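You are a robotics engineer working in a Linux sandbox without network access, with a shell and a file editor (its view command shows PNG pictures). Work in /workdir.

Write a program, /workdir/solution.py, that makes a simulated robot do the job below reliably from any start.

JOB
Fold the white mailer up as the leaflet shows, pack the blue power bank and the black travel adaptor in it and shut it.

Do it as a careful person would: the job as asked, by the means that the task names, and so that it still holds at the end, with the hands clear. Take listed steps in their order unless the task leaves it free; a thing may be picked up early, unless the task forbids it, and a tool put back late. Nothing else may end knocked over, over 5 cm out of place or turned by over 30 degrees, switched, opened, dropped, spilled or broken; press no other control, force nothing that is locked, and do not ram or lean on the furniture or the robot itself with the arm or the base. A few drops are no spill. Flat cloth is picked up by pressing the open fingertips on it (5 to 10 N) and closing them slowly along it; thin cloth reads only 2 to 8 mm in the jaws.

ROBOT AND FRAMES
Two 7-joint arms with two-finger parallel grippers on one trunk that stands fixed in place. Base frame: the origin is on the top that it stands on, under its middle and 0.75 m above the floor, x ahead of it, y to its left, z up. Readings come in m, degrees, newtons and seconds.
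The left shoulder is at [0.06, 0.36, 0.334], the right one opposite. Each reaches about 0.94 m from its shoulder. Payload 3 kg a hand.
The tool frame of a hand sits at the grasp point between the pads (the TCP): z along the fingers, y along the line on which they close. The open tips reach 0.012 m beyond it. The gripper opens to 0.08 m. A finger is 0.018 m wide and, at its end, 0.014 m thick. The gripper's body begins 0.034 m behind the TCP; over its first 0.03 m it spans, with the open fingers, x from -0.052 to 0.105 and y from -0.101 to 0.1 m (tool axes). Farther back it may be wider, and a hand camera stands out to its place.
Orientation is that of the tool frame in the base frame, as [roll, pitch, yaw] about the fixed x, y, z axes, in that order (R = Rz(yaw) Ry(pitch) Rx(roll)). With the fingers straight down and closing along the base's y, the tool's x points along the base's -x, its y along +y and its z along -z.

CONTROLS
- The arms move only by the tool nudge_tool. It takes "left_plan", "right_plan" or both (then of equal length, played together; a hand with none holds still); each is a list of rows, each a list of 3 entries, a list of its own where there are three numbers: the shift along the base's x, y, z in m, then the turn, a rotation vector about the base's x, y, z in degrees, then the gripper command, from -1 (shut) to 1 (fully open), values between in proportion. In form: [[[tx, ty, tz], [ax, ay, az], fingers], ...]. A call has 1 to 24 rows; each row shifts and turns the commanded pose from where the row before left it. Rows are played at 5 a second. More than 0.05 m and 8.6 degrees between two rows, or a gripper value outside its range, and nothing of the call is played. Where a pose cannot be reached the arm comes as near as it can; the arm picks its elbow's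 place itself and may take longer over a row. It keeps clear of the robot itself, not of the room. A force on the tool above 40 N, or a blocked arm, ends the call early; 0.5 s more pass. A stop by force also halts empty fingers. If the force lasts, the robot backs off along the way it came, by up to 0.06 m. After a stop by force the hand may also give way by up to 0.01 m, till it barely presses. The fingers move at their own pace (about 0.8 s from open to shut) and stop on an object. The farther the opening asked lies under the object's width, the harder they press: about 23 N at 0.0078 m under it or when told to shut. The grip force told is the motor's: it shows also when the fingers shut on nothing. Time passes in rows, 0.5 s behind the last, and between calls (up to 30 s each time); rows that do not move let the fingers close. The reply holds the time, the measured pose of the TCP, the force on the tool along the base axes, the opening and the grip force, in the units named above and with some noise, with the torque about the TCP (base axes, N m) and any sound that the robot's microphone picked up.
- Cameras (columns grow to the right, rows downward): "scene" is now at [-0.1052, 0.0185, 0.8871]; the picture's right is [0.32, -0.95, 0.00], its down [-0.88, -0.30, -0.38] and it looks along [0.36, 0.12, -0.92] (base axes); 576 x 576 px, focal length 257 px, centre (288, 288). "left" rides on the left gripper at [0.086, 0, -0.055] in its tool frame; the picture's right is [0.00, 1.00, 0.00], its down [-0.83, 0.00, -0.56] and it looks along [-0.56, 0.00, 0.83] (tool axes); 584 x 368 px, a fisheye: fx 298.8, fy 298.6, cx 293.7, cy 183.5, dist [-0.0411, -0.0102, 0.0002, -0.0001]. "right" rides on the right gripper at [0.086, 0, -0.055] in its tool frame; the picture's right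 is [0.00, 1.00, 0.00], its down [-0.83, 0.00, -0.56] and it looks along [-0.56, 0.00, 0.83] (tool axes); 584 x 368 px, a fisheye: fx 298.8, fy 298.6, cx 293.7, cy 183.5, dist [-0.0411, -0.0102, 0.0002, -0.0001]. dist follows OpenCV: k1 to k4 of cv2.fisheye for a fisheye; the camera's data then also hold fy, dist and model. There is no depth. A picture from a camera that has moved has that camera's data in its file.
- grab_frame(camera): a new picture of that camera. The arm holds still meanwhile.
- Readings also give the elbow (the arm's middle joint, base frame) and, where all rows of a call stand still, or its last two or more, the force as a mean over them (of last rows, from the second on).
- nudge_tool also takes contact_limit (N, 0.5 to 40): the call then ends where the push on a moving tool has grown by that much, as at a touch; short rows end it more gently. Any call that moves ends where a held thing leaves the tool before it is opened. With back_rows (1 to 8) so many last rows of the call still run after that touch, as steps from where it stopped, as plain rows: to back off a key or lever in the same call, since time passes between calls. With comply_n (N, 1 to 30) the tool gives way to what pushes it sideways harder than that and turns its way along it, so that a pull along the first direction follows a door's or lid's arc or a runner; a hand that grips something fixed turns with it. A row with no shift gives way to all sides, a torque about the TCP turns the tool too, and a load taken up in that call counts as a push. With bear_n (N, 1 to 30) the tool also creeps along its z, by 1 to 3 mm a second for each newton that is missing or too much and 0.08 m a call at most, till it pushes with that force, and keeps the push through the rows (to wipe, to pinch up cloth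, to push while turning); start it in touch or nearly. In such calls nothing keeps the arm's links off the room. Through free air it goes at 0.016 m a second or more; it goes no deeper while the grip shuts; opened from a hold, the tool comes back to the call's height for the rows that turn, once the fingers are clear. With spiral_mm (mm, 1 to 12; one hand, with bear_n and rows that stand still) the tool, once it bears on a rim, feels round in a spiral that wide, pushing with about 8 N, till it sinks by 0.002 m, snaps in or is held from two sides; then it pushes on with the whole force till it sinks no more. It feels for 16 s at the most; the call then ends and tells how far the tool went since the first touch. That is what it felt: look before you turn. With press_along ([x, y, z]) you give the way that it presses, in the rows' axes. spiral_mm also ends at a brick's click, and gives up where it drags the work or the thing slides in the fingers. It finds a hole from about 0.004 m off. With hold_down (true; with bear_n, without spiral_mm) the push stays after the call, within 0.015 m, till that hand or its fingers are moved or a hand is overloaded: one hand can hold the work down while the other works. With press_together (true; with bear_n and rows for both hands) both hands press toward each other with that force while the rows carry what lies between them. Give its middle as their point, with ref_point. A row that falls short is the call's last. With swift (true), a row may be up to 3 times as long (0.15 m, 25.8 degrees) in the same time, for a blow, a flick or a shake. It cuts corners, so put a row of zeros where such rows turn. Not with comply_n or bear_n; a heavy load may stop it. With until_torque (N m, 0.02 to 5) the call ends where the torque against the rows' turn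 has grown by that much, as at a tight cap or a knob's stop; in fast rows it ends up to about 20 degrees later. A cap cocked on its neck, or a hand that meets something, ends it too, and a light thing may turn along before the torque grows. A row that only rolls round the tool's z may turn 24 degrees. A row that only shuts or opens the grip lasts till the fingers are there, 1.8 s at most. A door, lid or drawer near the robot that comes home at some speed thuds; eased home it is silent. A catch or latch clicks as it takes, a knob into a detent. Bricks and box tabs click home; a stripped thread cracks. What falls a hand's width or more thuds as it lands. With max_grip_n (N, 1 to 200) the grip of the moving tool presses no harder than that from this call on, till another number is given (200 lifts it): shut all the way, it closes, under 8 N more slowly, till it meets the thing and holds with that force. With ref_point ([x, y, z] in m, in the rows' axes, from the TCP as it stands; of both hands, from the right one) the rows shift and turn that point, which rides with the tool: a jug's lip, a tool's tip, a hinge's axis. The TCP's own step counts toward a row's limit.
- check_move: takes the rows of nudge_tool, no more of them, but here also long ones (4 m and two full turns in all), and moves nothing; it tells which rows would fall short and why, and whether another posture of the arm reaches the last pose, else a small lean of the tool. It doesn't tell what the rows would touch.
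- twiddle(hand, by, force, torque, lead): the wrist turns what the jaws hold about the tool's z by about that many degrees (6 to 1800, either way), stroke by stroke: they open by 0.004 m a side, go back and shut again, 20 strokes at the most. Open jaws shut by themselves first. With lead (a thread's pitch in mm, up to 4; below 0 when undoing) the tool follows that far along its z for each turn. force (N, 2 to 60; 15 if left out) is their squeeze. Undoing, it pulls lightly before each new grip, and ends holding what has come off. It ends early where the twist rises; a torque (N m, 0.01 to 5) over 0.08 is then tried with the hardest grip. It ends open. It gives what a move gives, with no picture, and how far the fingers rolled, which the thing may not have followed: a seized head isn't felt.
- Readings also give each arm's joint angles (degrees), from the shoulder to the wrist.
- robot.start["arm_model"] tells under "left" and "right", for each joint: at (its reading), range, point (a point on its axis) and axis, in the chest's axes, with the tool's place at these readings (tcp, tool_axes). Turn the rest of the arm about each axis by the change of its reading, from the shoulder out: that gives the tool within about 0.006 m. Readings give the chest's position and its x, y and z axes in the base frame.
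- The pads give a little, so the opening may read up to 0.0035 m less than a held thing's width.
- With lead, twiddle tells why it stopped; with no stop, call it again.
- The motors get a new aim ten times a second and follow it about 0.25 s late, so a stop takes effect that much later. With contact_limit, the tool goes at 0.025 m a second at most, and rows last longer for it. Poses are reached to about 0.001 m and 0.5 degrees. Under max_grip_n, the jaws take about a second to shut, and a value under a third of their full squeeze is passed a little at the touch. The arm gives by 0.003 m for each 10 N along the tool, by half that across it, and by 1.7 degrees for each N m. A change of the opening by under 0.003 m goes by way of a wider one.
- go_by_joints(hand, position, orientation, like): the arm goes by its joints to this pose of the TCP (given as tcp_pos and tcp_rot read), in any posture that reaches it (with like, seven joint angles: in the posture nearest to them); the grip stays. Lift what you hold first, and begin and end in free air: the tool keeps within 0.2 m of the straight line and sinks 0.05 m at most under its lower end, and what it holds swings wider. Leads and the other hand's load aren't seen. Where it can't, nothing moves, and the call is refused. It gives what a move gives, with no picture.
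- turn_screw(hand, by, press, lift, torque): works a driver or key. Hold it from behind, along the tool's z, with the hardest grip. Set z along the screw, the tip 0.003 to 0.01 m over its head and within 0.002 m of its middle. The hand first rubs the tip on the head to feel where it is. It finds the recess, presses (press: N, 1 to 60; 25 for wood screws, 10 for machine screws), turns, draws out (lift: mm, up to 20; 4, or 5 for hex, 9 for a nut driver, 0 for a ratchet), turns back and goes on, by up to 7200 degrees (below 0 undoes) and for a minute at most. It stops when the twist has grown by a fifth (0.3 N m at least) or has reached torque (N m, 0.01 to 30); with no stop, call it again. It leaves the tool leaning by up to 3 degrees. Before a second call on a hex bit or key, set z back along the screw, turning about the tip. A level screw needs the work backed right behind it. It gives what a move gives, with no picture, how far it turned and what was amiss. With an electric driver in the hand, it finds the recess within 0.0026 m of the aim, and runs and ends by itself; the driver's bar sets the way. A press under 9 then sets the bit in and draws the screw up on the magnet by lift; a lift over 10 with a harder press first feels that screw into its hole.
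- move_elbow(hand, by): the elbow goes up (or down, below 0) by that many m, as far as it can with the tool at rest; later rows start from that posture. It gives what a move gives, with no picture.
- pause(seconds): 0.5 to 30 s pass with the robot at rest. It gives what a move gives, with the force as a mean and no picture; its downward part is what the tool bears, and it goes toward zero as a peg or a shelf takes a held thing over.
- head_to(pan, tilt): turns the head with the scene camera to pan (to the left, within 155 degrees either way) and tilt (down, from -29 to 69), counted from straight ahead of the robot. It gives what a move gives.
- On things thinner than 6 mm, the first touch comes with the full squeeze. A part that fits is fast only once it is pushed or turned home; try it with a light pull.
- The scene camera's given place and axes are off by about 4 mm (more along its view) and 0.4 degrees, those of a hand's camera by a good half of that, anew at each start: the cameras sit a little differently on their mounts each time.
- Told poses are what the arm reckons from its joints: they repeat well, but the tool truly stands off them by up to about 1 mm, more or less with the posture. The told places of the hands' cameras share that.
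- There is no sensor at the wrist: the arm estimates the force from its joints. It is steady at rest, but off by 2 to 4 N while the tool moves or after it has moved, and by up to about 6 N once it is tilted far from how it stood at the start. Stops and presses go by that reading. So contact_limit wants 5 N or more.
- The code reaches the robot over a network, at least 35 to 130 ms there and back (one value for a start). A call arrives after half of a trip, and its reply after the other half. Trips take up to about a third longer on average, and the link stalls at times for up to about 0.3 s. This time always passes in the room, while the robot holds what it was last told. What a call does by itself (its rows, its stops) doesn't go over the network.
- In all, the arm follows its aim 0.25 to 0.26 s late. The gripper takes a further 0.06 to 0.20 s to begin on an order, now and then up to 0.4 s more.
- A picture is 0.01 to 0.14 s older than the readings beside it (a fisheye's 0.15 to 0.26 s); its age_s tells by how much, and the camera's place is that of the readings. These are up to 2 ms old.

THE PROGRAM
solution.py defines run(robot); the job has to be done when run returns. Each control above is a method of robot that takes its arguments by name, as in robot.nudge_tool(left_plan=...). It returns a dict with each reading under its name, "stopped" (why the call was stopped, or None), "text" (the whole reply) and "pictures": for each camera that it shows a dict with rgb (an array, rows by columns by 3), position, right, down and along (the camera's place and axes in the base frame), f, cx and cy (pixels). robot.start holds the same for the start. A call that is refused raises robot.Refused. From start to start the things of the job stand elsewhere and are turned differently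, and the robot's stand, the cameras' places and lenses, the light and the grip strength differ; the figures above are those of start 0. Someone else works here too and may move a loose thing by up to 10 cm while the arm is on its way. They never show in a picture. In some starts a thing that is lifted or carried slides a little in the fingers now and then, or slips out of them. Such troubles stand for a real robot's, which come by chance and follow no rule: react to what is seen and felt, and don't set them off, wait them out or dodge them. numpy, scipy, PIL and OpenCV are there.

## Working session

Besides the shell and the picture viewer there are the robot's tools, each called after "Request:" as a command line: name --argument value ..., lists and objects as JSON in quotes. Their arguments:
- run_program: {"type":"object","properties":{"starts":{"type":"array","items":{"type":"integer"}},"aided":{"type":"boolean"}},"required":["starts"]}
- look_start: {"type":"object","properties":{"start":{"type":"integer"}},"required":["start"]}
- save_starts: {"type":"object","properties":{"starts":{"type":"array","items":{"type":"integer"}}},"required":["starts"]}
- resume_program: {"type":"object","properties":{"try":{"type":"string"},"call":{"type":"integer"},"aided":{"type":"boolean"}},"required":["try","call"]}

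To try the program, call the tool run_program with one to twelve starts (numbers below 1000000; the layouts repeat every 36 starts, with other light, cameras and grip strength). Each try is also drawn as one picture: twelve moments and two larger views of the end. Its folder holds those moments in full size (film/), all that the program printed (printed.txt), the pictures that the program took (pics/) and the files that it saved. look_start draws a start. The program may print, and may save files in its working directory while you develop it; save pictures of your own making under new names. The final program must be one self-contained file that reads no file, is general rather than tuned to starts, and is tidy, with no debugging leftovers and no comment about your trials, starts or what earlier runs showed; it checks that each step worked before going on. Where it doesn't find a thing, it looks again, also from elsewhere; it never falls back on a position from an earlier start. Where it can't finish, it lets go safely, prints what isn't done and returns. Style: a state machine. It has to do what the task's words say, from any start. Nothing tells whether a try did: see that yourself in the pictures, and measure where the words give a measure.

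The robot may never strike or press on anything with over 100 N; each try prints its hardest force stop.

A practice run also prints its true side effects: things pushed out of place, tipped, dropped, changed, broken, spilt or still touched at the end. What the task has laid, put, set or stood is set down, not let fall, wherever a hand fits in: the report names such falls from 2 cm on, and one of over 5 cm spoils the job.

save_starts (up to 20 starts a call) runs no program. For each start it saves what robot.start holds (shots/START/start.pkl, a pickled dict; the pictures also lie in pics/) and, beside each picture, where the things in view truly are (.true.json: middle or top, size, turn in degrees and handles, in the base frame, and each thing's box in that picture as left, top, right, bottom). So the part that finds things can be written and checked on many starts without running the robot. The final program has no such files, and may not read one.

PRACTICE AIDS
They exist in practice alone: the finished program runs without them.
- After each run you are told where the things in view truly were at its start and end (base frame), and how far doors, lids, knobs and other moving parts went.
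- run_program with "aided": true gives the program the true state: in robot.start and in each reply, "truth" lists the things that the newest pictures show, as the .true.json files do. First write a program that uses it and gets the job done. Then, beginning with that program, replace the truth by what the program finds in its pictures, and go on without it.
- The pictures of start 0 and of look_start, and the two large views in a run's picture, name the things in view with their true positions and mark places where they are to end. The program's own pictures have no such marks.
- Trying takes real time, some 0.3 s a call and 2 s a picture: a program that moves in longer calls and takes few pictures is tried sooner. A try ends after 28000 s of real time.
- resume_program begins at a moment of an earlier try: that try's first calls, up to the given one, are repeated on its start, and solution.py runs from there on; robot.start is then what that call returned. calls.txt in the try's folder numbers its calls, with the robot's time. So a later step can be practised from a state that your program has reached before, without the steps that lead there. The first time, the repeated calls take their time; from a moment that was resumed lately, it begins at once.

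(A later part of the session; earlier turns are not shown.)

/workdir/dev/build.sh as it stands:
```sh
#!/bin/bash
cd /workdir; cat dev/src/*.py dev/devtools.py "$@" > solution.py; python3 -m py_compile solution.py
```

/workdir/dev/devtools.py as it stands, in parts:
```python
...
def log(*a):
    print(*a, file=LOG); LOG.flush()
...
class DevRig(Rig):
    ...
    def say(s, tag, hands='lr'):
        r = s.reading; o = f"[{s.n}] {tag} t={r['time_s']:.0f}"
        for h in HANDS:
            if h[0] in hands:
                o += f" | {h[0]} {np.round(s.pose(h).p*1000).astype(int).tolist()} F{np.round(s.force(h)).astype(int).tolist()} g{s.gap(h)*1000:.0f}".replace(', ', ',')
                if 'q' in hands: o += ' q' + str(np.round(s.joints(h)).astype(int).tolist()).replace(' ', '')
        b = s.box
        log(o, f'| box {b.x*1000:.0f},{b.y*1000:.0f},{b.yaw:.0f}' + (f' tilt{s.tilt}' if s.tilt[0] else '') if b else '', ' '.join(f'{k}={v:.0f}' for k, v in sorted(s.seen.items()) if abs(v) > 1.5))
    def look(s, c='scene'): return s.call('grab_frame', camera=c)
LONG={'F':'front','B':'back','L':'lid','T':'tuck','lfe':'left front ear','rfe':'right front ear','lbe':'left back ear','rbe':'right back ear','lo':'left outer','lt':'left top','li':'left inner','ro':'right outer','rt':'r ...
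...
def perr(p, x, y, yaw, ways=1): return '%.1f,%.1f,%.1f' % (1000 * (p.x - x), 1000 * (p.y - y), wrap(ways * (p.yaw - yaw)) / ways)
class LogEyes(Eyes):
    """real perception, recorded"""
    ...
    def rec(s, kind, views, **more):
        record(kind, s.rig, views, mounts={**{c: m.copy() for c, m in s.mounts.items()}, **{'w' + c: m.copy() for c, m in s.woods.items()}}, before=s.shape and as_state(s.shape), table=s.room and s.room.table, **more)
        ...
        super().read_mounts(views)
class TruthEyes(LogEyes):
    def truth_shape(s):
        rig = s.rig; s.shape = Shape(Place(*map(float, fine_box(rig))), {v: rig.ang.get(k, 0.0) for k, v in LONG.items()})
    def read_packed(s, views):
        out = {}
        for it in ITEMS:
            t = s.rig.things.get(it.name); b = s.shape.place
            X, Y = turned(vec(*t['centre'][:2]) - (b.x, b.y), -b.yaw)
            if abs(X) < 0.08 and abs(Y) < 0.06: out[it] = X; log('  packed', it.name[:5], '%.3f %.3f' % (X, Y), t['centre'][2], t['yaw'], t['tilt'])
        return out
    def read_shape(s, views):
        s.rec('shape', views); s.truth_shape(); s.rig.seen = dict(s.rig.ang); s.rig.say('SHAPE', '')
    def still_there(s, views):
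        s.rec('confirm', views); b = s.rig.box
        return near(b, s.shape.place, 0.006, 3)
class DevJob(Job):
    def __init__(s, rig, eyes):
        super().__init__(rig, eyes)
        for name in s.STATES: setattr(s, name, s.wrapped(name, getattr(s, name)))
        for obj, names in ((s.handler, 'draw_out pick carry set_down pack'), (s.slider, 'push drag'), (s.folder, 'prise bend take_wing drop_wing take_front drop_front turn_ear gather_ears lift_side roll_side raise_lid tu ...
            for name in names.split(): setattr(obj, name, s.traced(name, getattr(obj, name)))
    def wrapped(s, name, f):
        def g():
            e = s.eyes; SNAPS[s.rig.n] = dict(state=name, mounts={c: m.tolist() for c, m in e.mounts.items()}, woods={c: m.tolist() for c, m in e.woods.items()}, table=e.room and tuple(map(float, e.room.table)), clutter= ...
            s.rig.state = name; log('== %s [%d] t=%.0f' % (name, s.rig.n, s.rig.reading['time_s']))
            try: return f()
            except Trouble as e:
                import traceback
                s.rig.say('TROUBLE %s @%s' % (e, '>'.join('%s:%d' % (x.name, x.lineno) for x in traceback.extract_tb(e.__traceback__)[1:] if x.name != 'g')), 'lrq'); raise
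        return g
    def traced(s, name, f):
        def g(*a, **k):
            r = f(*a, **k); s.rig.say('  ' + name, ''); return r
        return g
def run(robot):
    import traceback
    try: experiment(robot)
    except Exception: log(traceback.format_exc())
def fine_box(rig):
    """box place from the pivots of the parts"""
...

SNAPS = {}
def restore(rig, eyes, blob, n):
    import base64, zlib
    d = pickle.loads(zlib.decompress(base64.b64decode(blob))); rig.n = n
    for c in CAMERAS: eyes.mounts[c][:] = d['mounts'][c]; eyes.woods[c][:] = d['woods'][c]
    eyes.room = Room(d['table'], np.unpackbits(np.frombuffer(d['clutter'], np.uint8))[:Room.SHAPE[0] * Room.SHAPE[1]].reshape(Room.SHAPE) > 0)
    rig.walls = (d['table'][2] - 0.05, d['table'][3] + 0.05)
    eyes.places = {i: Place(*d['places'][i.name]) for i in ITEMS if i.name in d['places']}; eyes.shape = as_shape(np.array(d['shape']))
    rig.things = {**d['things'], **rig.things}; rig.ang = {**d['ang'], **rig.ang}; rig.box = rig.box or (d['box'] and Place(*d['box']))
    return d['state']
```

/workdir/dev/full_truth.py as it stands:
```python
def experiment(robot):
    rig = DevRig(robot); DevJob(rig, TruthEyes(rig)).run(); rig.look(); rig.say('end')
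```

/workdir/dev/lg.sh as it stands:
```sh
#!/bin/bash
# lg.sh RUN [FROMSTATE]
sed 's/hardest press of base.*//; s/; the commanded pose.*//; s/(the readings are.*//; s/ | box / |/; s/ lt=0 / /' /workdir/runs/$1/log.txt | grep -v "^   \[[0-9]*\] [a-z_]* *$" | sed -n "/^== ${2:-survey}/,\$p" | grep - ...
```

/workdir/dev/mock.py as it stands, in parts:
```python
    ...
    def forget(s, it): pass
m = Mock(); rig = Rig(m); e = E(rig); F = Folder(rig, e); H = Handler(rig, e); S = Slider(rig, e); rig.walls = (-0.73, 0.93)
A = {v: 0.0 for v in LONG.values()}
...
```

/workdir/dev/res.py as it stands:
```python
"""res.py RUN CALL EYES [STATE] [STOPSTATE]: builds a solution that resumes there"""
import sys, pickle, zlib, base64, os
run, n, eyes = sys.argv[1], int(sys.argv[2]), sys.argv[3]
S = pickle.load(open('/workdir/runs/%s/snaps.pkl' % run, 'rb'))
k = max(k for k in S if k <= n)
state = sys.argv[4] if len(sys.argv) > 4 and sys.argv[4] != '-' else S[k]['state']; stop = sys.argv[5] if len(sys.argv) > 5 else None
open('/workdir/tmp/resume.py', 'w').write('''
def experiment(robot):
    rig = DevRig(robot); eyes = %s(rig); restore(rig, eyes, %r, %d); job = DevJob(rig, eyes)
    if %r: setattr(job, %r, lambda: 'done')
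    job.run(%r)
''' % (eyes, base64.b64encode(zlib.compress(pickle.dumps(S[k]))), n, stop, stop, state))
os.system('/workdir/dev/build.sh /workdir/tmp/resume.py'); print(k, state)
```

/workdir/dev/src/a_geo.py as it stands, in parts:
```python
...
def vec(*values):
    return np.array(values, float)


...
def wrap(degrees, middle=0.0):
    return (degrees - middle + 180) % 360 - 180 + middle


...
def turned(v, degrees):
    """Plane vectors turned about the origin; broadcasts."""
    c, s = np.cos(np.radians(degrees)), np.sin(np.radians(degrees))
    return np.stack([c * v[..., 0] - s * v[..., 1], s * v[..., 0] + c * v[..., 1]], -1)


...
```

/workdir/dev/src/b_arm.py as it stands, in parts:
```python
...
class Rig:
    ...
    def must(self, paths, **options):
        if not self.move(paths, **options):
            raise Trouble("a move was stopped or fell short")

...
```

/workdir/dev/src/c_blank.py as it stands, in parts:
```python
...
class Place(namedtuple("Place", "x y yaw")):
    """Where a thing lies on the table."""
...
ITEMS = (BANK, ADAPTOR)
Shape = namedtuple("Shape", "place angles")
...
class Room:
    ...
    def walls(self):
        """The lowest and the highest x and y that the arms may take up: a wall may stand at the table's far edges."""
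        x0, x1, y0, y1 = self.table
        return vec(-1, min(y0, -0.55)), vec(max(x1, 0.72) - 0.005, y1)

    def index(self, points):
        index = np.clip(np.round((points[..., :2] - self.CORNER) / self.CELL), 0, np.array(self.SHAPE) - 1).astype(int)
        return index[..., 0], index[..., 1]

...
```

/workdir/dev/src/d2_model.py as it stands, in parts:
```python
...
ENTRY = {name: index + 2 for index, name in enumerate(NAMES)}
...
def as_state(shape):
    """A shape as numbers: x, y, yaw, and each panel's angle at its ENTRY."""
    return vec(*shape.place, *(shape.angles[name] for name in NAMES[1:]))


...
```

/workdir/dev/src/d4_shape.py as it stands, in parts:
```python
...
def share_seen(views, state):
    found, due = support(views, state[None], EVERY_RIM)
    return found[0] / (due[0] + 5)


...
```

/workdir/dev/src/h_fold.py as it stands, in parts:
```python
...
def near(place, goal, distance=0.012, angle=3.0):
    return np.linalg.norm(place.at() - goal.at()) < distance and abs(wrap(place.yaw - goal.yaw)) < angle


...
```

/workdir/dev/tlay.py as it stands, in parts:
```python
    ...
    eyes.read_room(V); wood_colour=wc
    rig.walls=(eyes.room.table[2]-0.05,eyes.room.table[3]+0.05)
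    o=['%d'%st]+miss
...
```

```bash
cd /workdir; python3 - <<'EOF'
def edit(path, *pairs):
    s=open(path).read()
    for a,b in pairs:
        assert s.count(a)==1, (path, a[:60], s.count(a))
        s=s.replace(a,b)
    open(path,'w').write(s)
s=open('dev/devtools.py').read()
a=s.index('class TruthEyes'); b=s.index('class DevJob')
s=s[:a]+'''    subst = True
    def truth_shape(s):
        rig = s.rig; return Shape(Place(*map(float, fine_box(rig))), {v: rig.ang.get(k, 0.0) for k, v in LONG.items()})
    def read_shape(s, views, sought):
        rig = s.rig; s.rec('shape', views, sought=list(sought), fast=list(s.fast)); ok = super().read_shape(views, sought)
        if not rig.box:
            log('[%d] SHAPE t=%.0f' % (rig.n, rig.reading['time_s']), ok, '%.3f,%.3f,%.1f' % s.shape.place, ' '.join('%s=%.0f' % (k, s.shape.angles[v]) for k, v in LONG.items() if abs(s.shape.angles[v]) > 3)); return ok
        T = s.truth_shape(); d = as_state(s.shape) - as_state(T); d[2] = wrap(d[2]); rig.seen = dict(rig.ang)
        errs = ' '.join('%s%+.0f' % (k, d[ENTRY[v]]) for k, v in LONG.items() if abs(d[ENTRY[v]]) > 4.5 and k[1:] not in ('t', 'i'))
        bad = not ok or np.linalg.norm(d[:2]) > 0.006 or abs(d[2]) > 3 or any(abs(d[ENTRY[v]]) > 20 for k, v in LONG.items() if k[1:] not in ('t', 'i'))
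        rig.say('SHAPE%d %.2f err %s %s%s' % (len(views), share_seen(views, as_state(s.shape)), perr(s.shape.place, *T.place), errs, ' PERR' * int(bad)), '')
        if bad and s.subst: s.shape = T; return True
        return ok
    def packed(s):
        out = super().packed(); true = {}
        for it in ITEMS:
            t = s.rig.things.get(it.name); b = s.shape.place
            if t:
                X, Y = turned(vec(*t['centre'][:2]) - (b.x, b.y), -b.yaw)
                if abs(X) < 0.08 and abs(Y) < 0.06: true[it] = X
        log('  packed', {k.name[:5]: round(v, 3) for k, v in out.items()}, 'true', {k.name[:5]: round(float(v), 3) for k, v in true.items()}, 'PERR' if s.rig.box and set(out) != set(true) else '')
        return true if s.rig.box and s.subst and set(out) != set(true) else out
    def still_there(s, views):
        s.rec('confirm', views); ok = super().still_there(views); b = s.rig.box
        if b and ok != near(b, s.shape.place, 0.009, 4):
            s.rig.say('confirm %s PERR' % ok, '')
            if s.subst: return not ok
        return ok
'''+s[b:]
open('dev/devtools.py','w').write(s)
edit('dev/devtools.py',
 ("    def look(s, c='scene')","""    def must(s, paths, **k):
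        try: super().must(paths, **k)
        finally:
            if s.verbose: s.say('      .', ''.join(h[0] for h in paths))
    def look(s, c='scene')"""),
 ("""            r = f(*a, **k); s.rig.say('  ' + name, ''); return r""","""            s.rig.verbose = name in VERBOSE
            try: r = f(*a, **k)
            finally: s.rig.verbose = False
            s.rig.say('  ' + name, ''); return r"""),
 ("SNAPS = {}","SNAPS = {}\nVERBOSE = ('tuck_lid', 'lift_side', 'roll_side', 'squeeze_again', 'gather_ears')"),
 ("roll_side raise_lid","roll_side squeeze_again raise_lid"),
 ("extra=getattr(s, 'notes', None)","fast=list(e.fast), clicks=s.rig.clicks"),
 ("rig.walls = (d['table'][2] - 0.05, d['table'][3] + 0.05)","rig.walls = eyes.room.walls(); eyes.fast = d.get('fast', of('left', LOCKED) + of('right', LOCKED)); rig.clicks = d.get('clicks', 2)"))
open('dev/full_truth.py','w').write('''def experiment(robot):
    rig = DevRig(robot); DevJob(rig, LogEyes(rig)).run(); rig.look(); rig.say('end')
''')
edit('dev/res.py', ("def experiment(robot):\n    rig = DevRig(robot); eyes","def experiment(robot):\n    if robot.start['time_s'] < 5:\n        rig = DevRig(robot); DevJob(rig, LogEyes(rig)).run(); rig.look(); rig.say('end'); return\n    rig = DevRig(robot); eyes"), ("    job.run(%r)\n","    job.run(%r); rig.look(); rig.say('end')\n"))
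edit('dev/tlay.py', ("(eyes.room.table[2]-0.05,eyes.room.table[3]+0.05)","eyes.room.walls()"))
edit('dev/mock.py', ("rig.walls = (-0.73, 0.93)","rig.walls = e.room.walls()"))
edit('dev/lg.sh', ('| grep -v "^== "','| grep -v "^== \\|^\\[[0-9]*\\]       \\."'))
EOF
dev/build.sh dev/full_truth.py; tail -12 dev/mock.py; (python3 dev/tlay.py > tmp/tlay.txt 2>&1 &) ; python3 dev/mock.py 2>&1 | tail -32
```

```text
go('wings', F.crease_wings, Shape(WING_PLACE, A), ['left', 'right'])
for h in HANDS: go('wing' + h, F.crease_wings, Shape(WING_PLACE, {**A, h + ' wing': 70}), [h])
go('back', F.crease_back, Shape(WING_PLACE, A)); A.update(back=68, lid=-75)
go('carryw', F.carry, Shape(SIDE_PLACE['left'], A), SIDE_PLACE['left'])
go('front', F.crease_front, Shape(SIDE_PLACE['left'], A)); A.update(front=79)
for h in HANDS: go('ears' + h, F.turn_ears, Shape(SIDE_PLACE[h], A), h, ['front', 'back'])
go('carry', F.carry, Shape(SIDE_PLACE['left'], A), SIDE_PLACE['right'])
go('rside', F.fold_right_side, Shape(SIDE_PLACE['right'], A)); go('lside', F.fold_left_side, Shape(SIDE_PLACE['right'], A))
for a in (-79, -3, 75): go('lid%d' % a, F.work_lid, Shape(PACK_PLACE, {**A, 'back': 87, 'lid': a}))
m.hold = 0.053
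for at in (Place(0.15, -0.18, -51), Place(0.18, 0.55, 74), Place(0.03, 0.7, 41), Place(0.28, -0.6, 10), Place(0.08, -0.15, -96)):
    e.at = at; go('aside%s' % (at,), H.put_aside, BANK); go('pack%s' % (at,), H.pack, BANK, PACK_PLACE, -0.026)
push t=18 0.145 0.148
drag t=24 0.112 0.168
tuck t=43 0.003 0.041
drag2 t=19 0.04 0.168
wings t=37 0.006 0.133
wingleft t=30 0.034 0.077
wingright t=30 0.04 0.105
back t=47 0.0 0.033
carryw t=17 0.168 0.168
front t=44 -0.005 0.007
   UNREACHABLE earsleft left [0.3327 0.0033 0.0619]
   UNREACHABLE earsleft left [0.3327 0.0033 0.0619]
earsleft t=56 0.073 0.11
   UNREACHABLE earsright right [0.3327 0.0317 0.0619]
   UNREACHABLE earsright right [0.3327 0.0317 0.0619]
earsright t=56 0.052 0.089
carry t=20 0.064 0.133
rside t=106 -0.003 0.003
lside t=111 -0.023 0.126
lid-79 t=23 0.128 0.128
lid-3 t=48 -0.001 0.097
lid75 t=19 0.073 0.138
Traceback (most recent call last):
  File "/workdir/dev/mock.py", line 61, in <module>
    e.at = at; go('aside%s' % (at,), H.put_aside, BANK); go('pack%s' % (at,), H.pack, BANK, PACK_PLACE, -0.026)
               ~~^^^^^^^^^^^^^^^^^^^^^^^^^^^^^^^^^^^^^^
  File "/workdir/dev/mock.py", line 45, in go
    try: f(*a)
         ~^^^^
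  File "<string>", line 1458, in put_aside
  File "<string>", line 1351, in parking
AttributeError: 'E' object has no attribute 'places'
```

```bash
cd /workdir; ls dev dev/src; wc -l dev/src/*.py; cat tmp/tlay.txt | tail -45 | cut -c1-200
```

```text
dev:
build.sh
cam.py
data.py
devtools.py
e1.py
e10.py
e11.py
e2.py
e3.py
e4.py
e5.py
e6.py
e7.py
e8.py
e9.py
fitcol.py
fold.py
full_truth.py
kin.py
last.sh
lg.sh
lib.py
lidsim.py
logs.sh
mk.sh
mock.py
off.py
per.py
push.py
res.py
short.sh
src
src_old
steps.py
steps2.py
steps3.py
steps4.py
tconf.py
titems.py
tlay.py
tpush.py
tshape.py
x1.py
x2.py
x3.py
x4.py
x5.py
x6.py
x7.py
x8.py
x9.py
y1.py
y2.py
y3.py
y4.py
y5.py
y6.py
y7.py
y8.py
y9.py
z1.py

dev/src:
a_geo.py
b_arm.py
c_blank.py
d1_view.py
d2_model.py
d3_find.py
d4_shape.py
e_eyes.py
f_items.py
g_slide.py
h_fold.py
i_job.py
    77 dev/src/a_geo.py
   333 dev/src/b_arm.py
   185 dev/src/c_blank.py
    91 dev/src/d1_view.py
   176 dev/src/d2_model.py
   134 dev/src/d3_find.py
   124 dev/src/d4_shape.py
   193 dev/src/e_eyes.py
   176 dev/src/f_items.py
    82 dev/src/g_slide.py
   472 dev/src/h_fold.py
   159 dev/src/i_job.py
  2202 total
0 | blu 0.15,-0.18 l l40 ->0.18,0.72  | bla 0.31,0.60 ok l
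1 | blu 0.07,0.13 DRAW left[ 86. -58.   4.]q[41,20,14,161,53,54,3] self61 post37 oth279 | bla 0.22,-0.56 r l28 ->0.32,-0.60 
2 | blu 0.19,-0.15 l l0 ->0.10,0.76  | bla 0.24,0.61 l l14 ->0.26,0.68 
3 | blu 0.23,0.54 l l28 ->0.18,0.72  | bla 0.08,-0.22 DRAW right[-23.  23.  53.]q[65,19,4,159,10,59,2] self60 post57 oth281
4 | blu 0.16,-0.16 l l0 ->0.30,0.74  | bla 0.24,0.56 l l28 ->0.34,0.60 
5 | blu 0.21,-0.25 l l28 ->0.26,0.68  | bla 0.33,0.42 DRAW left[ 0.  0. 25.]q[-12,11,0,158,0,36,0] self134 post230 oth462 (nopark)
6 | blu 0.15,-0.16 l l0 ->0.10,0.78  | bla 0.23,0.60 l l14 ->0.26,0.68 
7 | blu 0.26,-0.16 l l0 ->0.26,0.74  | bla 0.22,0.56 l l28 ->0.32,0.60 
8 | blu 0.24,-0.15 l l0 ->0.28,0.78  | bla 0.20,0.62 l l14 ->0.32,0.62 
9 | blu 0.26,0.55 l l28 ->0.18,0.72  | bla 0.26,-0.17 l l0 ->0.32,0.64 
10 | blu 0.19,-0.15 l l0 ->0.30,0.70  | bla 0.18,0.56 l l28 ->0.32,0.86 
11 | blu 0.26,-0.10 l l0 ->0.30,0.76  | bla 0.16,0.67 l l14 ->0.16,0.70 
12 BADblack | blu 0.18,-0.21 r l40 ->0.18,-0.72  | bla 0.25,0.56 l l14 ->0.34,0.58 
13 | blu 0.17,-0.20 l l40 ->0.26,0.74  | bla 0.23,0.60 l l14 ->0.34,0.62 
14 | blu 0.25,-0.15 l l0 ->0.28,0.70  | bla 0.14,0.60 l l28 ->0.30,0.86 
```

```bash
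cd /workdir; cat dev/mock.py; cat dev/res.py; cat dev/build.sh; cat dev/full_truth.py
```

```text
import os, pickle, sys
os.makedirs('/workdir/tmp/mock', exist_ok=True); os.chdir('/workdir/tmp/mock')
exec(open('/workdir/solution.py').read())
class Mock:
    class Refused(Exception): pass
    def __init__(s):
        s.P = {h: rest_pose(h) for h in HANDS}; s.g = {h: 0.08 for h in HANDS}; s.t = 0; s.hold = 0.003; s.worst = {}; s.start = s.reply(); s.start['pictures'] = {}; s.tag = ''
    def reply(s, stopped=None):
        r = dict(time_s=s.t, stopped=stopped, text='', pictures={})
        for h in HANDS:
            q = posture(h, s.P[h])
            if q is None: print('   UNREACHABLE', s.tag, h, s.P[h].p); q = REST_POSTURE[h]
            r[h + '_tcp_pos'] = s.P[h].p.tolist(); r[h + '_tcp_rot'] = Rotation.from_matrix(s.P[h].R).as_euler('xyz', degrees=True).tolist()
            r[h + '_joint angles'] = q.tolist(); r[h + '_contact_force'] = [0, 0, 0]; r[h + '_finger_gap'] = s.g[h]; r[h + '_grip_force'] = 0
        if hasattr(s, 'tag'):
            for h in HANDS:
                c = clearance(h, vec(*r[h + '_joint angles']), vec(*r[OTHER[h] + '_joint angles'])); s.worst[s.tag] = min(s.worst.get(s.tag, 1), round(c, 3))
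        return r
    def nudge_tool(s, left_plan=None, right_plan=None, **o):
        for h, plan in (('left', left_plan), ('right', right_plan)):
            for sh, tu, f in plan or []:
                assert np.linalg.norm(sh) <= 0.05 and np.linalg.norm(tu) <= 8.6 and len(plan) <= 24
                s.P[h] = Pose(s.P[h].p + sh, about(np.array(tu), 1) @ s.P[h].R); s.g[h] = max((f + 1) * 0.04, s.hold)
        s.t += 0.2 * len(left_plan or right_plan) + 0.6
        return s.reply('stopped in row 1' if o.get('contact_limit') == 5 else None)
    def go_by_joints(s, hand, position, orientation, like):
        s.P[hand] = Pose(vec(*position), Rotation.from_euler('xyz', orientation, degrees=True).as_matrix()); s.t += 2.3; return s.reply()
    def pause(s, seconds): s.t += seconds; return s.reply()
    def head_to(s, **k): return s.reply()
class E:
    def __init__(s, rig):
        s.rig = rig; s.real = Eyes(rig); s.real.shoot = lambda *a: []
        s.room = Room((-0.45, 0.37, -0.68, 0.88), np.zeros(Room.SHAPE, bool))
    def confirm(s, h): pass
    def expect(s, p): s.p = p
    def glance(s, h): return Shape(s.p, {h + ' outer': 22})
    def room_for(s, *a, **k): return s.room
    def item(s, it): return s.at
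    def item_near(s, it, p, h): return p
    def forget(s, it): pass
m = Mock(); rig = Rig(m); e = E(rig); F = Folder(rig, e); H = Handler(rig, e); S = Slider(rig, e); rig.walls = e.room.walls()
A = {v: 0.0 for v in LONG.values()}
def go(tag, f, *a):
    t = m.t; m.tag = tag
    try: f(*a)
    except Trouble as x: print('   trouble', tag, x)
    m.tag = tag + '/look'; e.real.look_from(0.31, 0.15, 0.29, -90); print(tag, 't=%.0f' % (m.t - t), m.worst.get(tag), m.worst[tag + '/look'])
go('push', S.slide, Place(0.23, 0.23, 122), FLAT_PLACE); go('drag', S.drag, Place(0.1, 0.33, -90), vec(0, -0.2))
go('tuck', F.crease_tuck, Shape(FLAT_PLACE, A)); go('drag2', S.drag, FLAT_PLACE, WING_PLACE.at() - FLAT_PLACE.at())
go('wings', F.crease_wings, Shape(WING_PLACE, A), ['left', 'right'])
for h in HANDS: go('wing' + h, F.crease_wings, Shape(WING_PLACE, {**A, h + ' wing': 70}), [h])
go('back', F.crease_back, Shape(WING_PLACE, A)); A.update(back=68, lid=-75)
go('carryw', F.carry, Shape(SIDE_PLACE['left'], A), SIDE_PLACE['left'])
go('front', F.crease_front, Shape(SIDE_PLACE['left'], A)); A.update(front=79)
for h in HANDS: go('ears' + h, F.turn_ears, Shape(SIDE_PLACE[h], A), h, ['front', 'back'])
go('carry', F.carry, Shape(SIDE_PLACE['left'], A), SIDE_PLACE['right'])
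go('rside', F.fold_right_side, Shape(SIDE_PLACE['right'], A)); go('lside', F.fold_left_side, Shape(SIDE_PLACE['right'], A))
for a in (-79, -3, 75): go('lid%d' % a, F.work_lid, Shape(PACK_PLACE, {**A, 'back': 87, 'lid': a}))
m.hold = 0.053
for at in (Place(0.15, -0.18, -51), Place(0.18, 0.55, 74), Place(0.03, 0.7, 41), Place(0.28, -0.6, 10), Place(0.08, -0.15, -96)):
    e.at = at; go('aside%s' % (at,), H.put_aside, BANK); go('pack%s' % (at,), H.pack, BANK, PACK_PLACE, -0.026)
"""res.py RUN CALL EYES [STATE] [STOPSTATE]: builds a solution that resumes there"""
import sys, pickle, zlib, base64, os
run, n, eyes = sys.argv[1], int(sys.argv[2]), sys.argv[3]
S = pickle.load(open('/workdir/runs/%s/snaps.pkl' % run, 'rb'))
k = max(k for k in S if k <= n)
state = sys.argv[4] if len(sys.argv) > 4 and sys.argv[4] != '-' else S[k]['state']; stop = sys.argv[5] if len(sys.argv) > 5 else None
open('/workdir/tmp/resume.py', 'w').write('''
def experiment(robot):
    if robot.start['time_s'] < 5:
        rig = DevRig(robot); DevJob(rig, LogEyes(rig)).run(); rig.look(); rig.say('end'); return
    rig = DevRig(robot); eyes = %s(rig); restore(rig, eyes, %r, %d); job = DevJob(rig, eyes)
    if %r: setattr(job, %r, lambda: 'done')
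    job.run(%r); rig.look(); rig.say('end')
''' % (eyes, base64.b64encode(zlib.compress(pickle.dumps(S[k]))), n, stop, stop, state))
os.system('/workdir/dev/build.sh /workdir/tmp/resume.py'); print(k, state)
#!/bin/bash
cd /workdir; cat dev/src/*.py dev/devtools.py "$@" > solution.py; python3 -m py_compile solution.py
def experiment(robot):
    rig = DevRig(robot); DevJob(rig, LogEyes(rig)).run(); rig.look(); rig.say('end')
```

```bash
cd /workdir; ps aux | grep -c "tlay"; nproc; cat dev/src/a_geo.py dev/src/b_arm.py
```

```text
2
2
import itertools
import math
import re
from collections import namedtuple

import cv2
import numpy as np
from scipy.spatial.transform import Rotation

# ---------------------------------------------------------------------------- geometry

Pose = namedtuple("Pose", "p R")
HANDS = ("left", "right")
SIDE = {"left": 1, "right": -1}
OTHER = {"left": "right", "right": "left"}
UP = np.array([0.0, 0.0, 1.0])
DOWN = np.diag([-1.0, 1.0, -1.0])
TIP = 0.0124
TIP_CORNERS = np.array([(x, y, TIP) for x in (-0.009, 0.009) for y in (-0.0145, 0.0145)])


class Trouble(Exception):
    """A step that did not work."""


def vec(*values):
    return np.array(values, float)


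def heading(degrees):
    return vec(math.cos(math.radians(degrees)), math.sin(math.radians(degrees)), 0)


def bearing(v):
    return math.degrees(math.atan2(v[1], v[0]))


def wrap(degrees, middle=0.0):
    return (degrees - middle + 180) % 360 - 180 + middle


def about(axis, degrees):
    return Rotation.from_rotvec(np.asarray(axis) * degrees, degrees=True).as_matrix()


def turned(v, degrees):
    """Plane vectors turned about the origin; broadcasts."""
    c, s = np.cos(np.radians(degrees)), np.sin(np.radians(degrees))
    return np.stack([c * v[..., 0] - s * v[..., 1], s * v[..., 0] + c * v[..., 1]], -1)


def attitude(yaw, lean=0.0, toward=0.0):
    """Fingers down with the camera on the side opposite to yaw, the wrist leaning toward a bearing."""
    return about(heading(toward + 90), lean) @ about(UP, yaw) @ DOWN


def extent(R, direction):
    """How far the shut fingertips stand out from the TCP along a direction."""
    return float((TIP_CORNERS @ R.T @ direction).max())


def tip_over(point, height, R):
    """The pose with the shut fingertips over a point and their lowest corner at a height."""
    p = vec(point[0], point[1], 0) - R[:, 2] * TIP
    p[2] = height + extent(R, -UP)
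    return Pose(p, R)


def shifted(pose, shift):
    return Pose(pose.p + shift, pose.R)


def between(a, b):
    """The shift and the turn that lead from one pose to another."""
    return b.p - a.p, Rotation.from_matrix(b.R @ a.R.T).as_rotvec(degrees=True)


# ---------------------------------------------------------------------------- model of the arms

FOOT = {"left": vec(0.06, 0.36, 0), "right": vec(0.06, -0.36, 0)}
JOINT_LOW = vec(-164, -99, -164, 6, -164, -33, -209)
JOINT_HIGH = vec(164, 99, 164, 174, 164, 179, 119)
LINKS = ((0, 0.333, 0), (0, 0, -90), (0, 0.316, 90), (0.0825, 0, 90), (-0.0825, 0.384, -90), (0, 0, 90),
         (0.088, 0, 90))
# Capsules (link, end, end, radius); link 7 is the tool frame.
CAPSULES = ((0, (0, 0, -0.27), (0, 0, -0.2), 0.075), (0, (0, 0, -0.15), (0, 0, 0), 0.06),
            (0, (0, -0.07, 0), (0, 0.07, 0), 0.06), (2, (0, 0, -0.22), (0, 0, -0.07), 0.06),
            (2, (0.0825, -0.06, 0), (0.0825, 0.06, 0), 0.055), (4, (0, 0, -0.32), (0, 0, -0.2), 0.055),
            (4, (0, -0.04, -0.2), (0, -0.085, -0.05), 0.04), (4, (0, 0, 0), (0, -0.08, 0), 0.05),
            (5, (0.088, -0.01, 0), (0.088, 0.04, 0), 0.046), (6, (0, 0, 0.06), (0, 0, 0.09), 0.045),
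            (7, (0, -0.075, -0.068), (0, 0.075, -0.068), 0.034), (7, (0.04, 0, -0.09), (0.088, 0, -0.062), 0.022))
BALLS_EACH = 5
WRIST_BALLS = slice(6 * BALLS_EACH, None)
POST = np.array([(0, 0, 0.02, 0.05)] + [(x, 0, 0.085, 0.032) for x in (-0.08, -0.04, 0, 0.025, 0.048)]
                + [(-0.16 * (z - 0.1), 0, z, 0.022) for z in np.arange(0.12, 0.85, 0.03)])


def link_frames(hand, q):
    m = -SIDE[hand]
    angles = np.radians([m * q[0], q[1], m * q[2], -q[3], m * q[4], 180 - q[5], m * q[6] + 180])
    frame, frames = np.eye(4), []
    frame[:3, 3] = FOOT[hand] + 0.001 * UP
    for (a, d, twist), angle in zip(LINKS, angles):
        ct, st = math.cos(math.radians(twist)), math.sin(math.radians(twist))
        c, s = math.cos(angle), math.sin(angle)
        frame = frame @ np.array([[c, -s, 0, a], [s * ct, c * ct, -st, -st * d], [s * st, c * st, ct, ct * d],
                                  [0, 0, 0, 1]])
        frames.append(frame)
    tool = frame.copy()
    tool[:3, 3] += 0.2072 * frame[:3, 2]
    return frames + [tool]


def polar(hand, pose):
    """A pose as seen from the arm's foot: bearing, radius, height, twist of the hand and its lean."""
    offset = pose.p - FOOT[hand]
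    azimuth = bearing(offset)
    R = about(UP, -azimuth) @ pose.R
    axis = np.cross(UP, -R[:, 2])
    lean = axis * math.degrees(math.acos(np.clip(-R[2, 2], -1, 1))) / max(np.linalg.norm(axis), 1e-9)
    level = about(lean, -1) @ R
    twist = wrap(bearing(-level[:, 0]), -45 * SIDE[hand])
    return vec(azimuth, math.hypot(*offset[:2]), pose.p[2], twist, lean[0], lean[1])


def from_polar(hand, values):
    azimuth, radius, height, twist, lean_x, lean_y = values
    R = about(UP, azimuth) @ about(vec(lean_x, lean_y, 0), 1) @ about(UP, twist) @ DOWN
    return Pose(FOOT[hand] + radius * heading(azimuth) + height * UP, R)


def posture(hand, pose):
    """Joint angles with the elbow up that reach a pose, or None."""
    m = -SIDE[hand]
    azimuth, _, _, twist, _, _ = polar(hand, pose)
    q = vec(m * azimuth, 15, 0, 145, 0, 20, np.clip(-m * twist, -205, 115))
    for i in range(40):
        frames = link_frames(hand, q)
        tool = frames[7]
        error = np.r_[pose.p - tool[:3, 3], 0.3 * Rotation.from_matrix(pose.R @ tool[:3, :3].T).as_rotvec()]
        if i > 8 and np.linalg.norm(error) < 1e-4:
            return q
        axes = np.array([f[:3, 2] for f in frames[:7]]) * vec(m, 1, m, -1, m, -1, m)[:, None]
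        arms = tool[:3, 3] - np.array([f[:3, 3] for f in frames[:7]])
        jacobian = np.vstack([np.cross(axes, arms).T, 0.3 * axes.T])
        inverse = jacobian.T @ np.linalg.inv(jacobian @ jacobian.T + 1e-5 * np.eye(6))
        change = np.degrees(inverse @ error)
        if i < 8:
            change -= 0.6 * (np.eye(7) - inverse @ jacobian) @ (q * vec(0, 0, 1, 0, 1, 0, 0))
        q = np.clip(q + change * min(1, 20 / max(np.abs(change).max(), 1e-9)), JOINT_LOW, JOINT_HIGH)
    return None


def balls(hand, q):
    """The arm as balls: rows of x, y, z, radius."""
    frames, rows = link_frames(hand, q), []
    for link, a, b, radius in CAPSULES:
        points = np.linspace(a, b, BALLS_EACH) @ frames[link][:3, :3].T + frames[link][:3, 3]
        rows.append(np.c_[points, np.full(BALLS_EACH, radius)])
    return np.vstack(rows)


def gap_between(a, b):
    return float((np.linalg.norm(a[:, None, :3] - b[None, :, :3], axis=2) - a[:, None, 3] - b[None, :, 3]).min())


def clearance(hand, q, other_q):
    """The least room between an arm and its own foot, the post and the other arm."""
    own = balls(hand, q)
    return min(gap_between(own[WRIST_BALLS], own[:3 * BALLS_EACH]), gap_between(own, POST),
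               gap_between(own, balls(OTHER[hand], other_q)) - 0.015)


# ---------------------------------------------------------------------------- moving the arms

OPEN = 0.08
HOVER = 0.2
ROOMY = 0.33


def above(hand, pose, height):
    """The place at a height over a pose, moved away from the arm's foot where it would be cramped."""
    x, y, _ = pose.p - FOOT[hand]
    if math.hypot(x, y) < ROOMY and (x > 0.09 or pose.p[1] * SIDE[hand] > 0.1):
        x, y = (math.sqrt(ROOMY ** 2 - y ** 2), y) if abs(y) < 0.25 else vec(x, y) * ROOMY / math.hypot(x, y)
    return Pose(FOOT[hand] + (x, y, height), pose.R)


def rest_pose(hand):
    return Pose(FOOT[hand] + vec(0.36, 0, 0.26), attitude(0))


REST_POSTURE = {hand: posture(hand, rest_pose(hand)) for hand in HANDS}


class Rig:
    """Keeps track of the commanded poses and turns paths of poses into rows."""

    def __init__(self, robot):
        self.robot = robot
        self.reading = robot.start
        self.aim = {hand: self.pose(hand) for hand in HANDS}
        self.opening = {hand: self.gap(hand) for hand in HANDS}
        self.walls = (vec(-1, -1), vec(1, 1))
        self.clicks = 0

    def call(self, name, **arguments):
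        reply = getattr(self.robot, name)(**arguments)
        if "time_s" in reply:
            self.reading = reply
            self.clicks += reply["text"].count("click")
        return reply

    def pose(self, hand):
        R = Rotation.from_euler("xyz", self.reading[hand + "_tcp_rot"], degrees=True).as_matrix()
        return Pose(vec(*self.reading[hand + "_tcp_pos"]), R)

    def joints(self, hand):
        return vec(*self.reading[hand + "_joint angles"])

    def force(self, hand):
        return vec(*self.reading[hand + "_contact_force"])

    def gap(self, hand):
        return self.reading[hand + "_finger_gap"]

    def spaced(self, paths, step):
        """The paths cut into poses that lie no more than a row apart."""
        poses = {hand: [self.aim[hand]] for hand in paths}
        for i in range(max(len(path) for path in paths.values())):
            moves = {hand: between(poses[hand][-1], path[min(i, len(path) - 1)]) for hand, path in paths.items()}
            count = max(1, *(math.ceil(max(np.linalg.norm(shift) / step, np.linalg.norm(turn) / 8.4) - 1e-6)
                             for shift, turn in moves.values()))
            for hand, (shift, turn) in moves.items():
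                p, R = poses[hand][-1]
                poses[hand] += [Pose(p + shift * k / count, about(turn, k / count) @ R) for k in range(1, count + 1)]
        return {hand: path[1:] for hand, path in poses.items()}

    def play(self, poses, options):
        """Plays poses as rows; gives the number of the row at which it stopped, or None."""
        count = len(next(iter(poses.values())))
        size = math.ceil(count / math.ceil(count / 24))
        for first in range(0, count, size):
            plans = {}
            for hand, path in poses.items():
                part = [self.aim[hand]] + path[first:first + size]
                fingers = float(np.clip(2 * self.opening[hand] / OPEN - 1, -1, 1))
                plans[hand + "_plan"] = [[v.tolist() for v in between(a, b)] + [fingers] for a, b in zip(part, part[1:])]
                self.aim[hand] = part[-1]
            reply = self.call("nudge_tool", **plans, **options)
            if reply["stopped"] or "out of reach" in reply["text"]:
                self.aim.update({hand: self.pose(hand) for hand in (HANDS if reply["stopped"] else poses)})
                row = re.search(r"in row (\d+)", reply["stopped"] or "")
                return first + (int(row.group(1)) if row else size) - 1
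        return None

    def move(self, paths, step=0.048, wait=0, **options):
        """Plays a pose or a list of poses for each hand named; False if it was stopped or fell short.

        A hand that stands by takes up its press again after a stop. After a mere jolt the rest is tried more slowly.
        """
        paths = {hand: [path] if isinstance(path, Pose) else path for hand, path in paths.items()}
        standing = {hand: self.aim[hand] for hand in HANDS if hand not in paths}
        for attempt in range(3):
            poses = {hand: path + path[-1:] * wait for hand, path in self.spaced(paths, step).items()}
            row = self.play(poses, options)
            if row is None:
                return True
            reason = self.reading["stopped"] or ""
            jolt = "passed its limit" in reason and max(np.linalg.norm(self.force(hand)) for hand in HANDS) < 30
            for hand, press in standing.items():
                for _ in range(3):
                    if np.linalg.norm(self.aim[hand].p - press.p) > 0.0005:
                        self.play(self.spaced({hand: [press]}, 0.0015), {})
            if "contact_limit" in options or not (jolt or "left the tool" in reason):
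                break
            off = sum(np.linalg.norm([pose.p - self.aim[hand].p for pose in path[:row + 1]], axis=1)
                      for hand, path in poses.items())
            paths = {hand: path[int(np.argmin(off)):] for hand, path in poses.items()}
            step = min(step, 0.02) / 2
        return False

    def must(self, paths, **options):
        if not self.move(paths, **options):
            raise Trouble("a move was stopped or fell short")

    def feel(self, hand, pose, step=0.001, limit=5):
        """Moves a hand toward a pose; True if it touched something on the way."""
        return not self.move({hand: pose}, step=step, contact_limit=limit)

    def find_edge(self, hand, touching, outward):
        """Feels for an edge that the hand should meet at a pose; gives how much farther out it is."""
        for _ in range(3):
            if not self.feel(hand, shifted(touching, -0.008 * outward)):
                raise Trouble("the finger missed an edge")
            error = (self.pose(hand).p - touching.p) @ outward
            if error < 0.0025:
                break
        return error * outward

    def grip(self, hand, opening, **options):
        self.opening[hand] = opening
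        self.move({hand: self.aim[hand]}, **options)

    def dwell(self, seconds=3):
        self.call("pause", seconds=seconds)

    def by(self, hand, shift, **options):
        return self.move({hand: shifted(self.aim[hand], shift)}, **options)

    def travel(self, hand, goal):
        """Takes a hand through free air by its joints, which also puts its elbow right."""
        q = posture(hand, goal)
        if q is None:
            raise Trouble("the %s hand does not reach there" % hand)
        if np.linalg.norm(self.aim[hand].p - goal.p) > 0.002 or np.abs(q - self.joints(hand)).max() > 8:
            try:
                reply = self.call("go_by_joints", hand=hand, position=goal.p.tolist(), like=q.tolist(),
                                  orientation=Rotation.from_matrix(goal.R).as_euler("xyz", degrees=True).tolist())
                self.aim[hand] = self.pose(hand) if reply["stopped"] else goal
            except self.robot.Refused:
                self.swing(hand, goal)
        if np.linalg.norm(self.pose(hand).p - goal.p) > 0.005:
            self.must({hand: goal}, step=0.03)

    def passage(self, hand, goal):
        """The least room that an arm has on its way to a pose."""
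        q = posture(hand, goal)
        way = [] if q is None else np.linspace(self.joints(hand), q, 9)[1:]
        return min((clearance(hand, step, self.joints(OTHER[hand])) for step in way), default=-1.0)

    def spread(self, goals):
        """Takes both hands to their poses, first the one that has more room."""
        for hand in sorted(goals, key=lambda name: -self.passage(name, goals[name])):
            if self.passage(hand, goals[hand]) < -0.012:
                self.rest(hand)
            self.travel(hand, goals[hand])

    def swing(self, hand, goal):
        """Takes a hand round its own foot."""
        ends = polar(hand, self.aim[hand]), polar(hand, goal)
        self.must({hand: [from_polar(hand, values) for values in np.linspace(*ends, 16)[1:]]})

    def hover(self, hand, pose, opening):
        self.opening[hand] = opening
        self.travel(hand, above(hand, pose, max(HOVER, pose.p[2] + 0.03)))

    def descend(self, poses, over):
        """Brings hovering hands down to that far over their poses."""
        self.must({hand: [above(hand, pose, min(self.aim[hand].p[2], pose.p[2] + over + 0.02)),
                          shifted(pose, over * UP)] for hand, pose in poses.items()}, step=0.025)

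    def leave(self, *hands, over=0.03):
        """Lifts hands straight up by that much, and then on to where they hover."""
        paths = {}
        for hand in hands:
            pose = self.aim[hand]
            clear = pose.p[2] + over + 0.02
            if pose.p[2] < HOVER - 0.01:
                paths[hand] = [shifted(pose, over / 2 * UP), shifted(pose, over * UP), above(hand, pose, clear),
                               above(hand, pose, max(HOVER, clear))]
        if paths:
            self.must(paths)

    def rest(self, *hands):
        for hand in hands:
            self.travel(hand, rest_pose(hand))

    def press(self, hand, pose):
        """Holds card down under fingertips that are to stand on it at a pose."""
        self.descend({hand: pose}, 0.003)
        self.must({hand: shifted(pose, -0.005 * UP)}, step=0.0015)

    def seat(self, poses):
        """Feels for the table under fingertips and sets them just clear of it; gives their heights."""
        self.descend(poses, 0.003)
        self.must({hand: shifted(pose, -0.003 * UP) for hand, pose in poses.items()}, step=0.001, wait=2)
        felt = {hand: self.pose(hand).p[2] - pose.p[2] for hand, pose in poses.items()}
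        if max(felt.values()) > 0.002:
            raise Trouble("a fingertip came down on something")
        heights = {hand: (height if height > -0.002 else 0.0004) + 0.0008 for hand, height in felt.items()}
        self.must({hand: shifted(pose, heights[hand] * UP) for hand, pose in poses.items()}, wait=1)
        return heights

    def let_go(self, *hands):
        """Opens what is pinched and takes the hands up."""
        for hand in hands:
            if self.aim[hand].p[2] < HOVER - 0.01:
                if self.gap(hand) > 0.0015:
                    self.grip(hand, min(OPEN, self.gap(hand) + 0.016), max_grip_n=200)
                self.by(hand, 0.04 * UP, step=0.01)
                self.move({hand: above(hand, self.aim[hand], max(HOVER, self.aim[hand].p[2]))}, step=0.025)

    def ease(self, hand, pose):
        """How far a pose keeps from the joints' ends and from the rest of the robot: 1 is ample, under 0 too little."""
        q = posture(hand, pose)
        if q is None:
            return -1.0
        joints = min((q - JOINT_LOW).min(), (JOINT_HIGH - q).min() + 2, (q[5] + 9) * 1.2, (100 - abs(q[4])) / 2)
        room = clearance(hand, q, REST_POSTURE[OTHER[hand]])
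        body = balls(hand, q)
        walls = (np.minimum(body[:, :2] - self.walls[0], self.walls[1] - body[:, :2]) - body[:, 3:]).min()
        return min(1.0, (joints - 4) / 12, (room - 0.012) / 0.03, walls / 0.02)

    def can_work(self, hand, *poses):
        """Whether a hand comes down on the first of these poses and reaches them all with ease."""
        way = (above(hand, poses[0], HOVER), shifted(poses[0], 0.06 * UP))
        return all(self.ease(hand, pose) > 0.3 for pose in poses + way)
```

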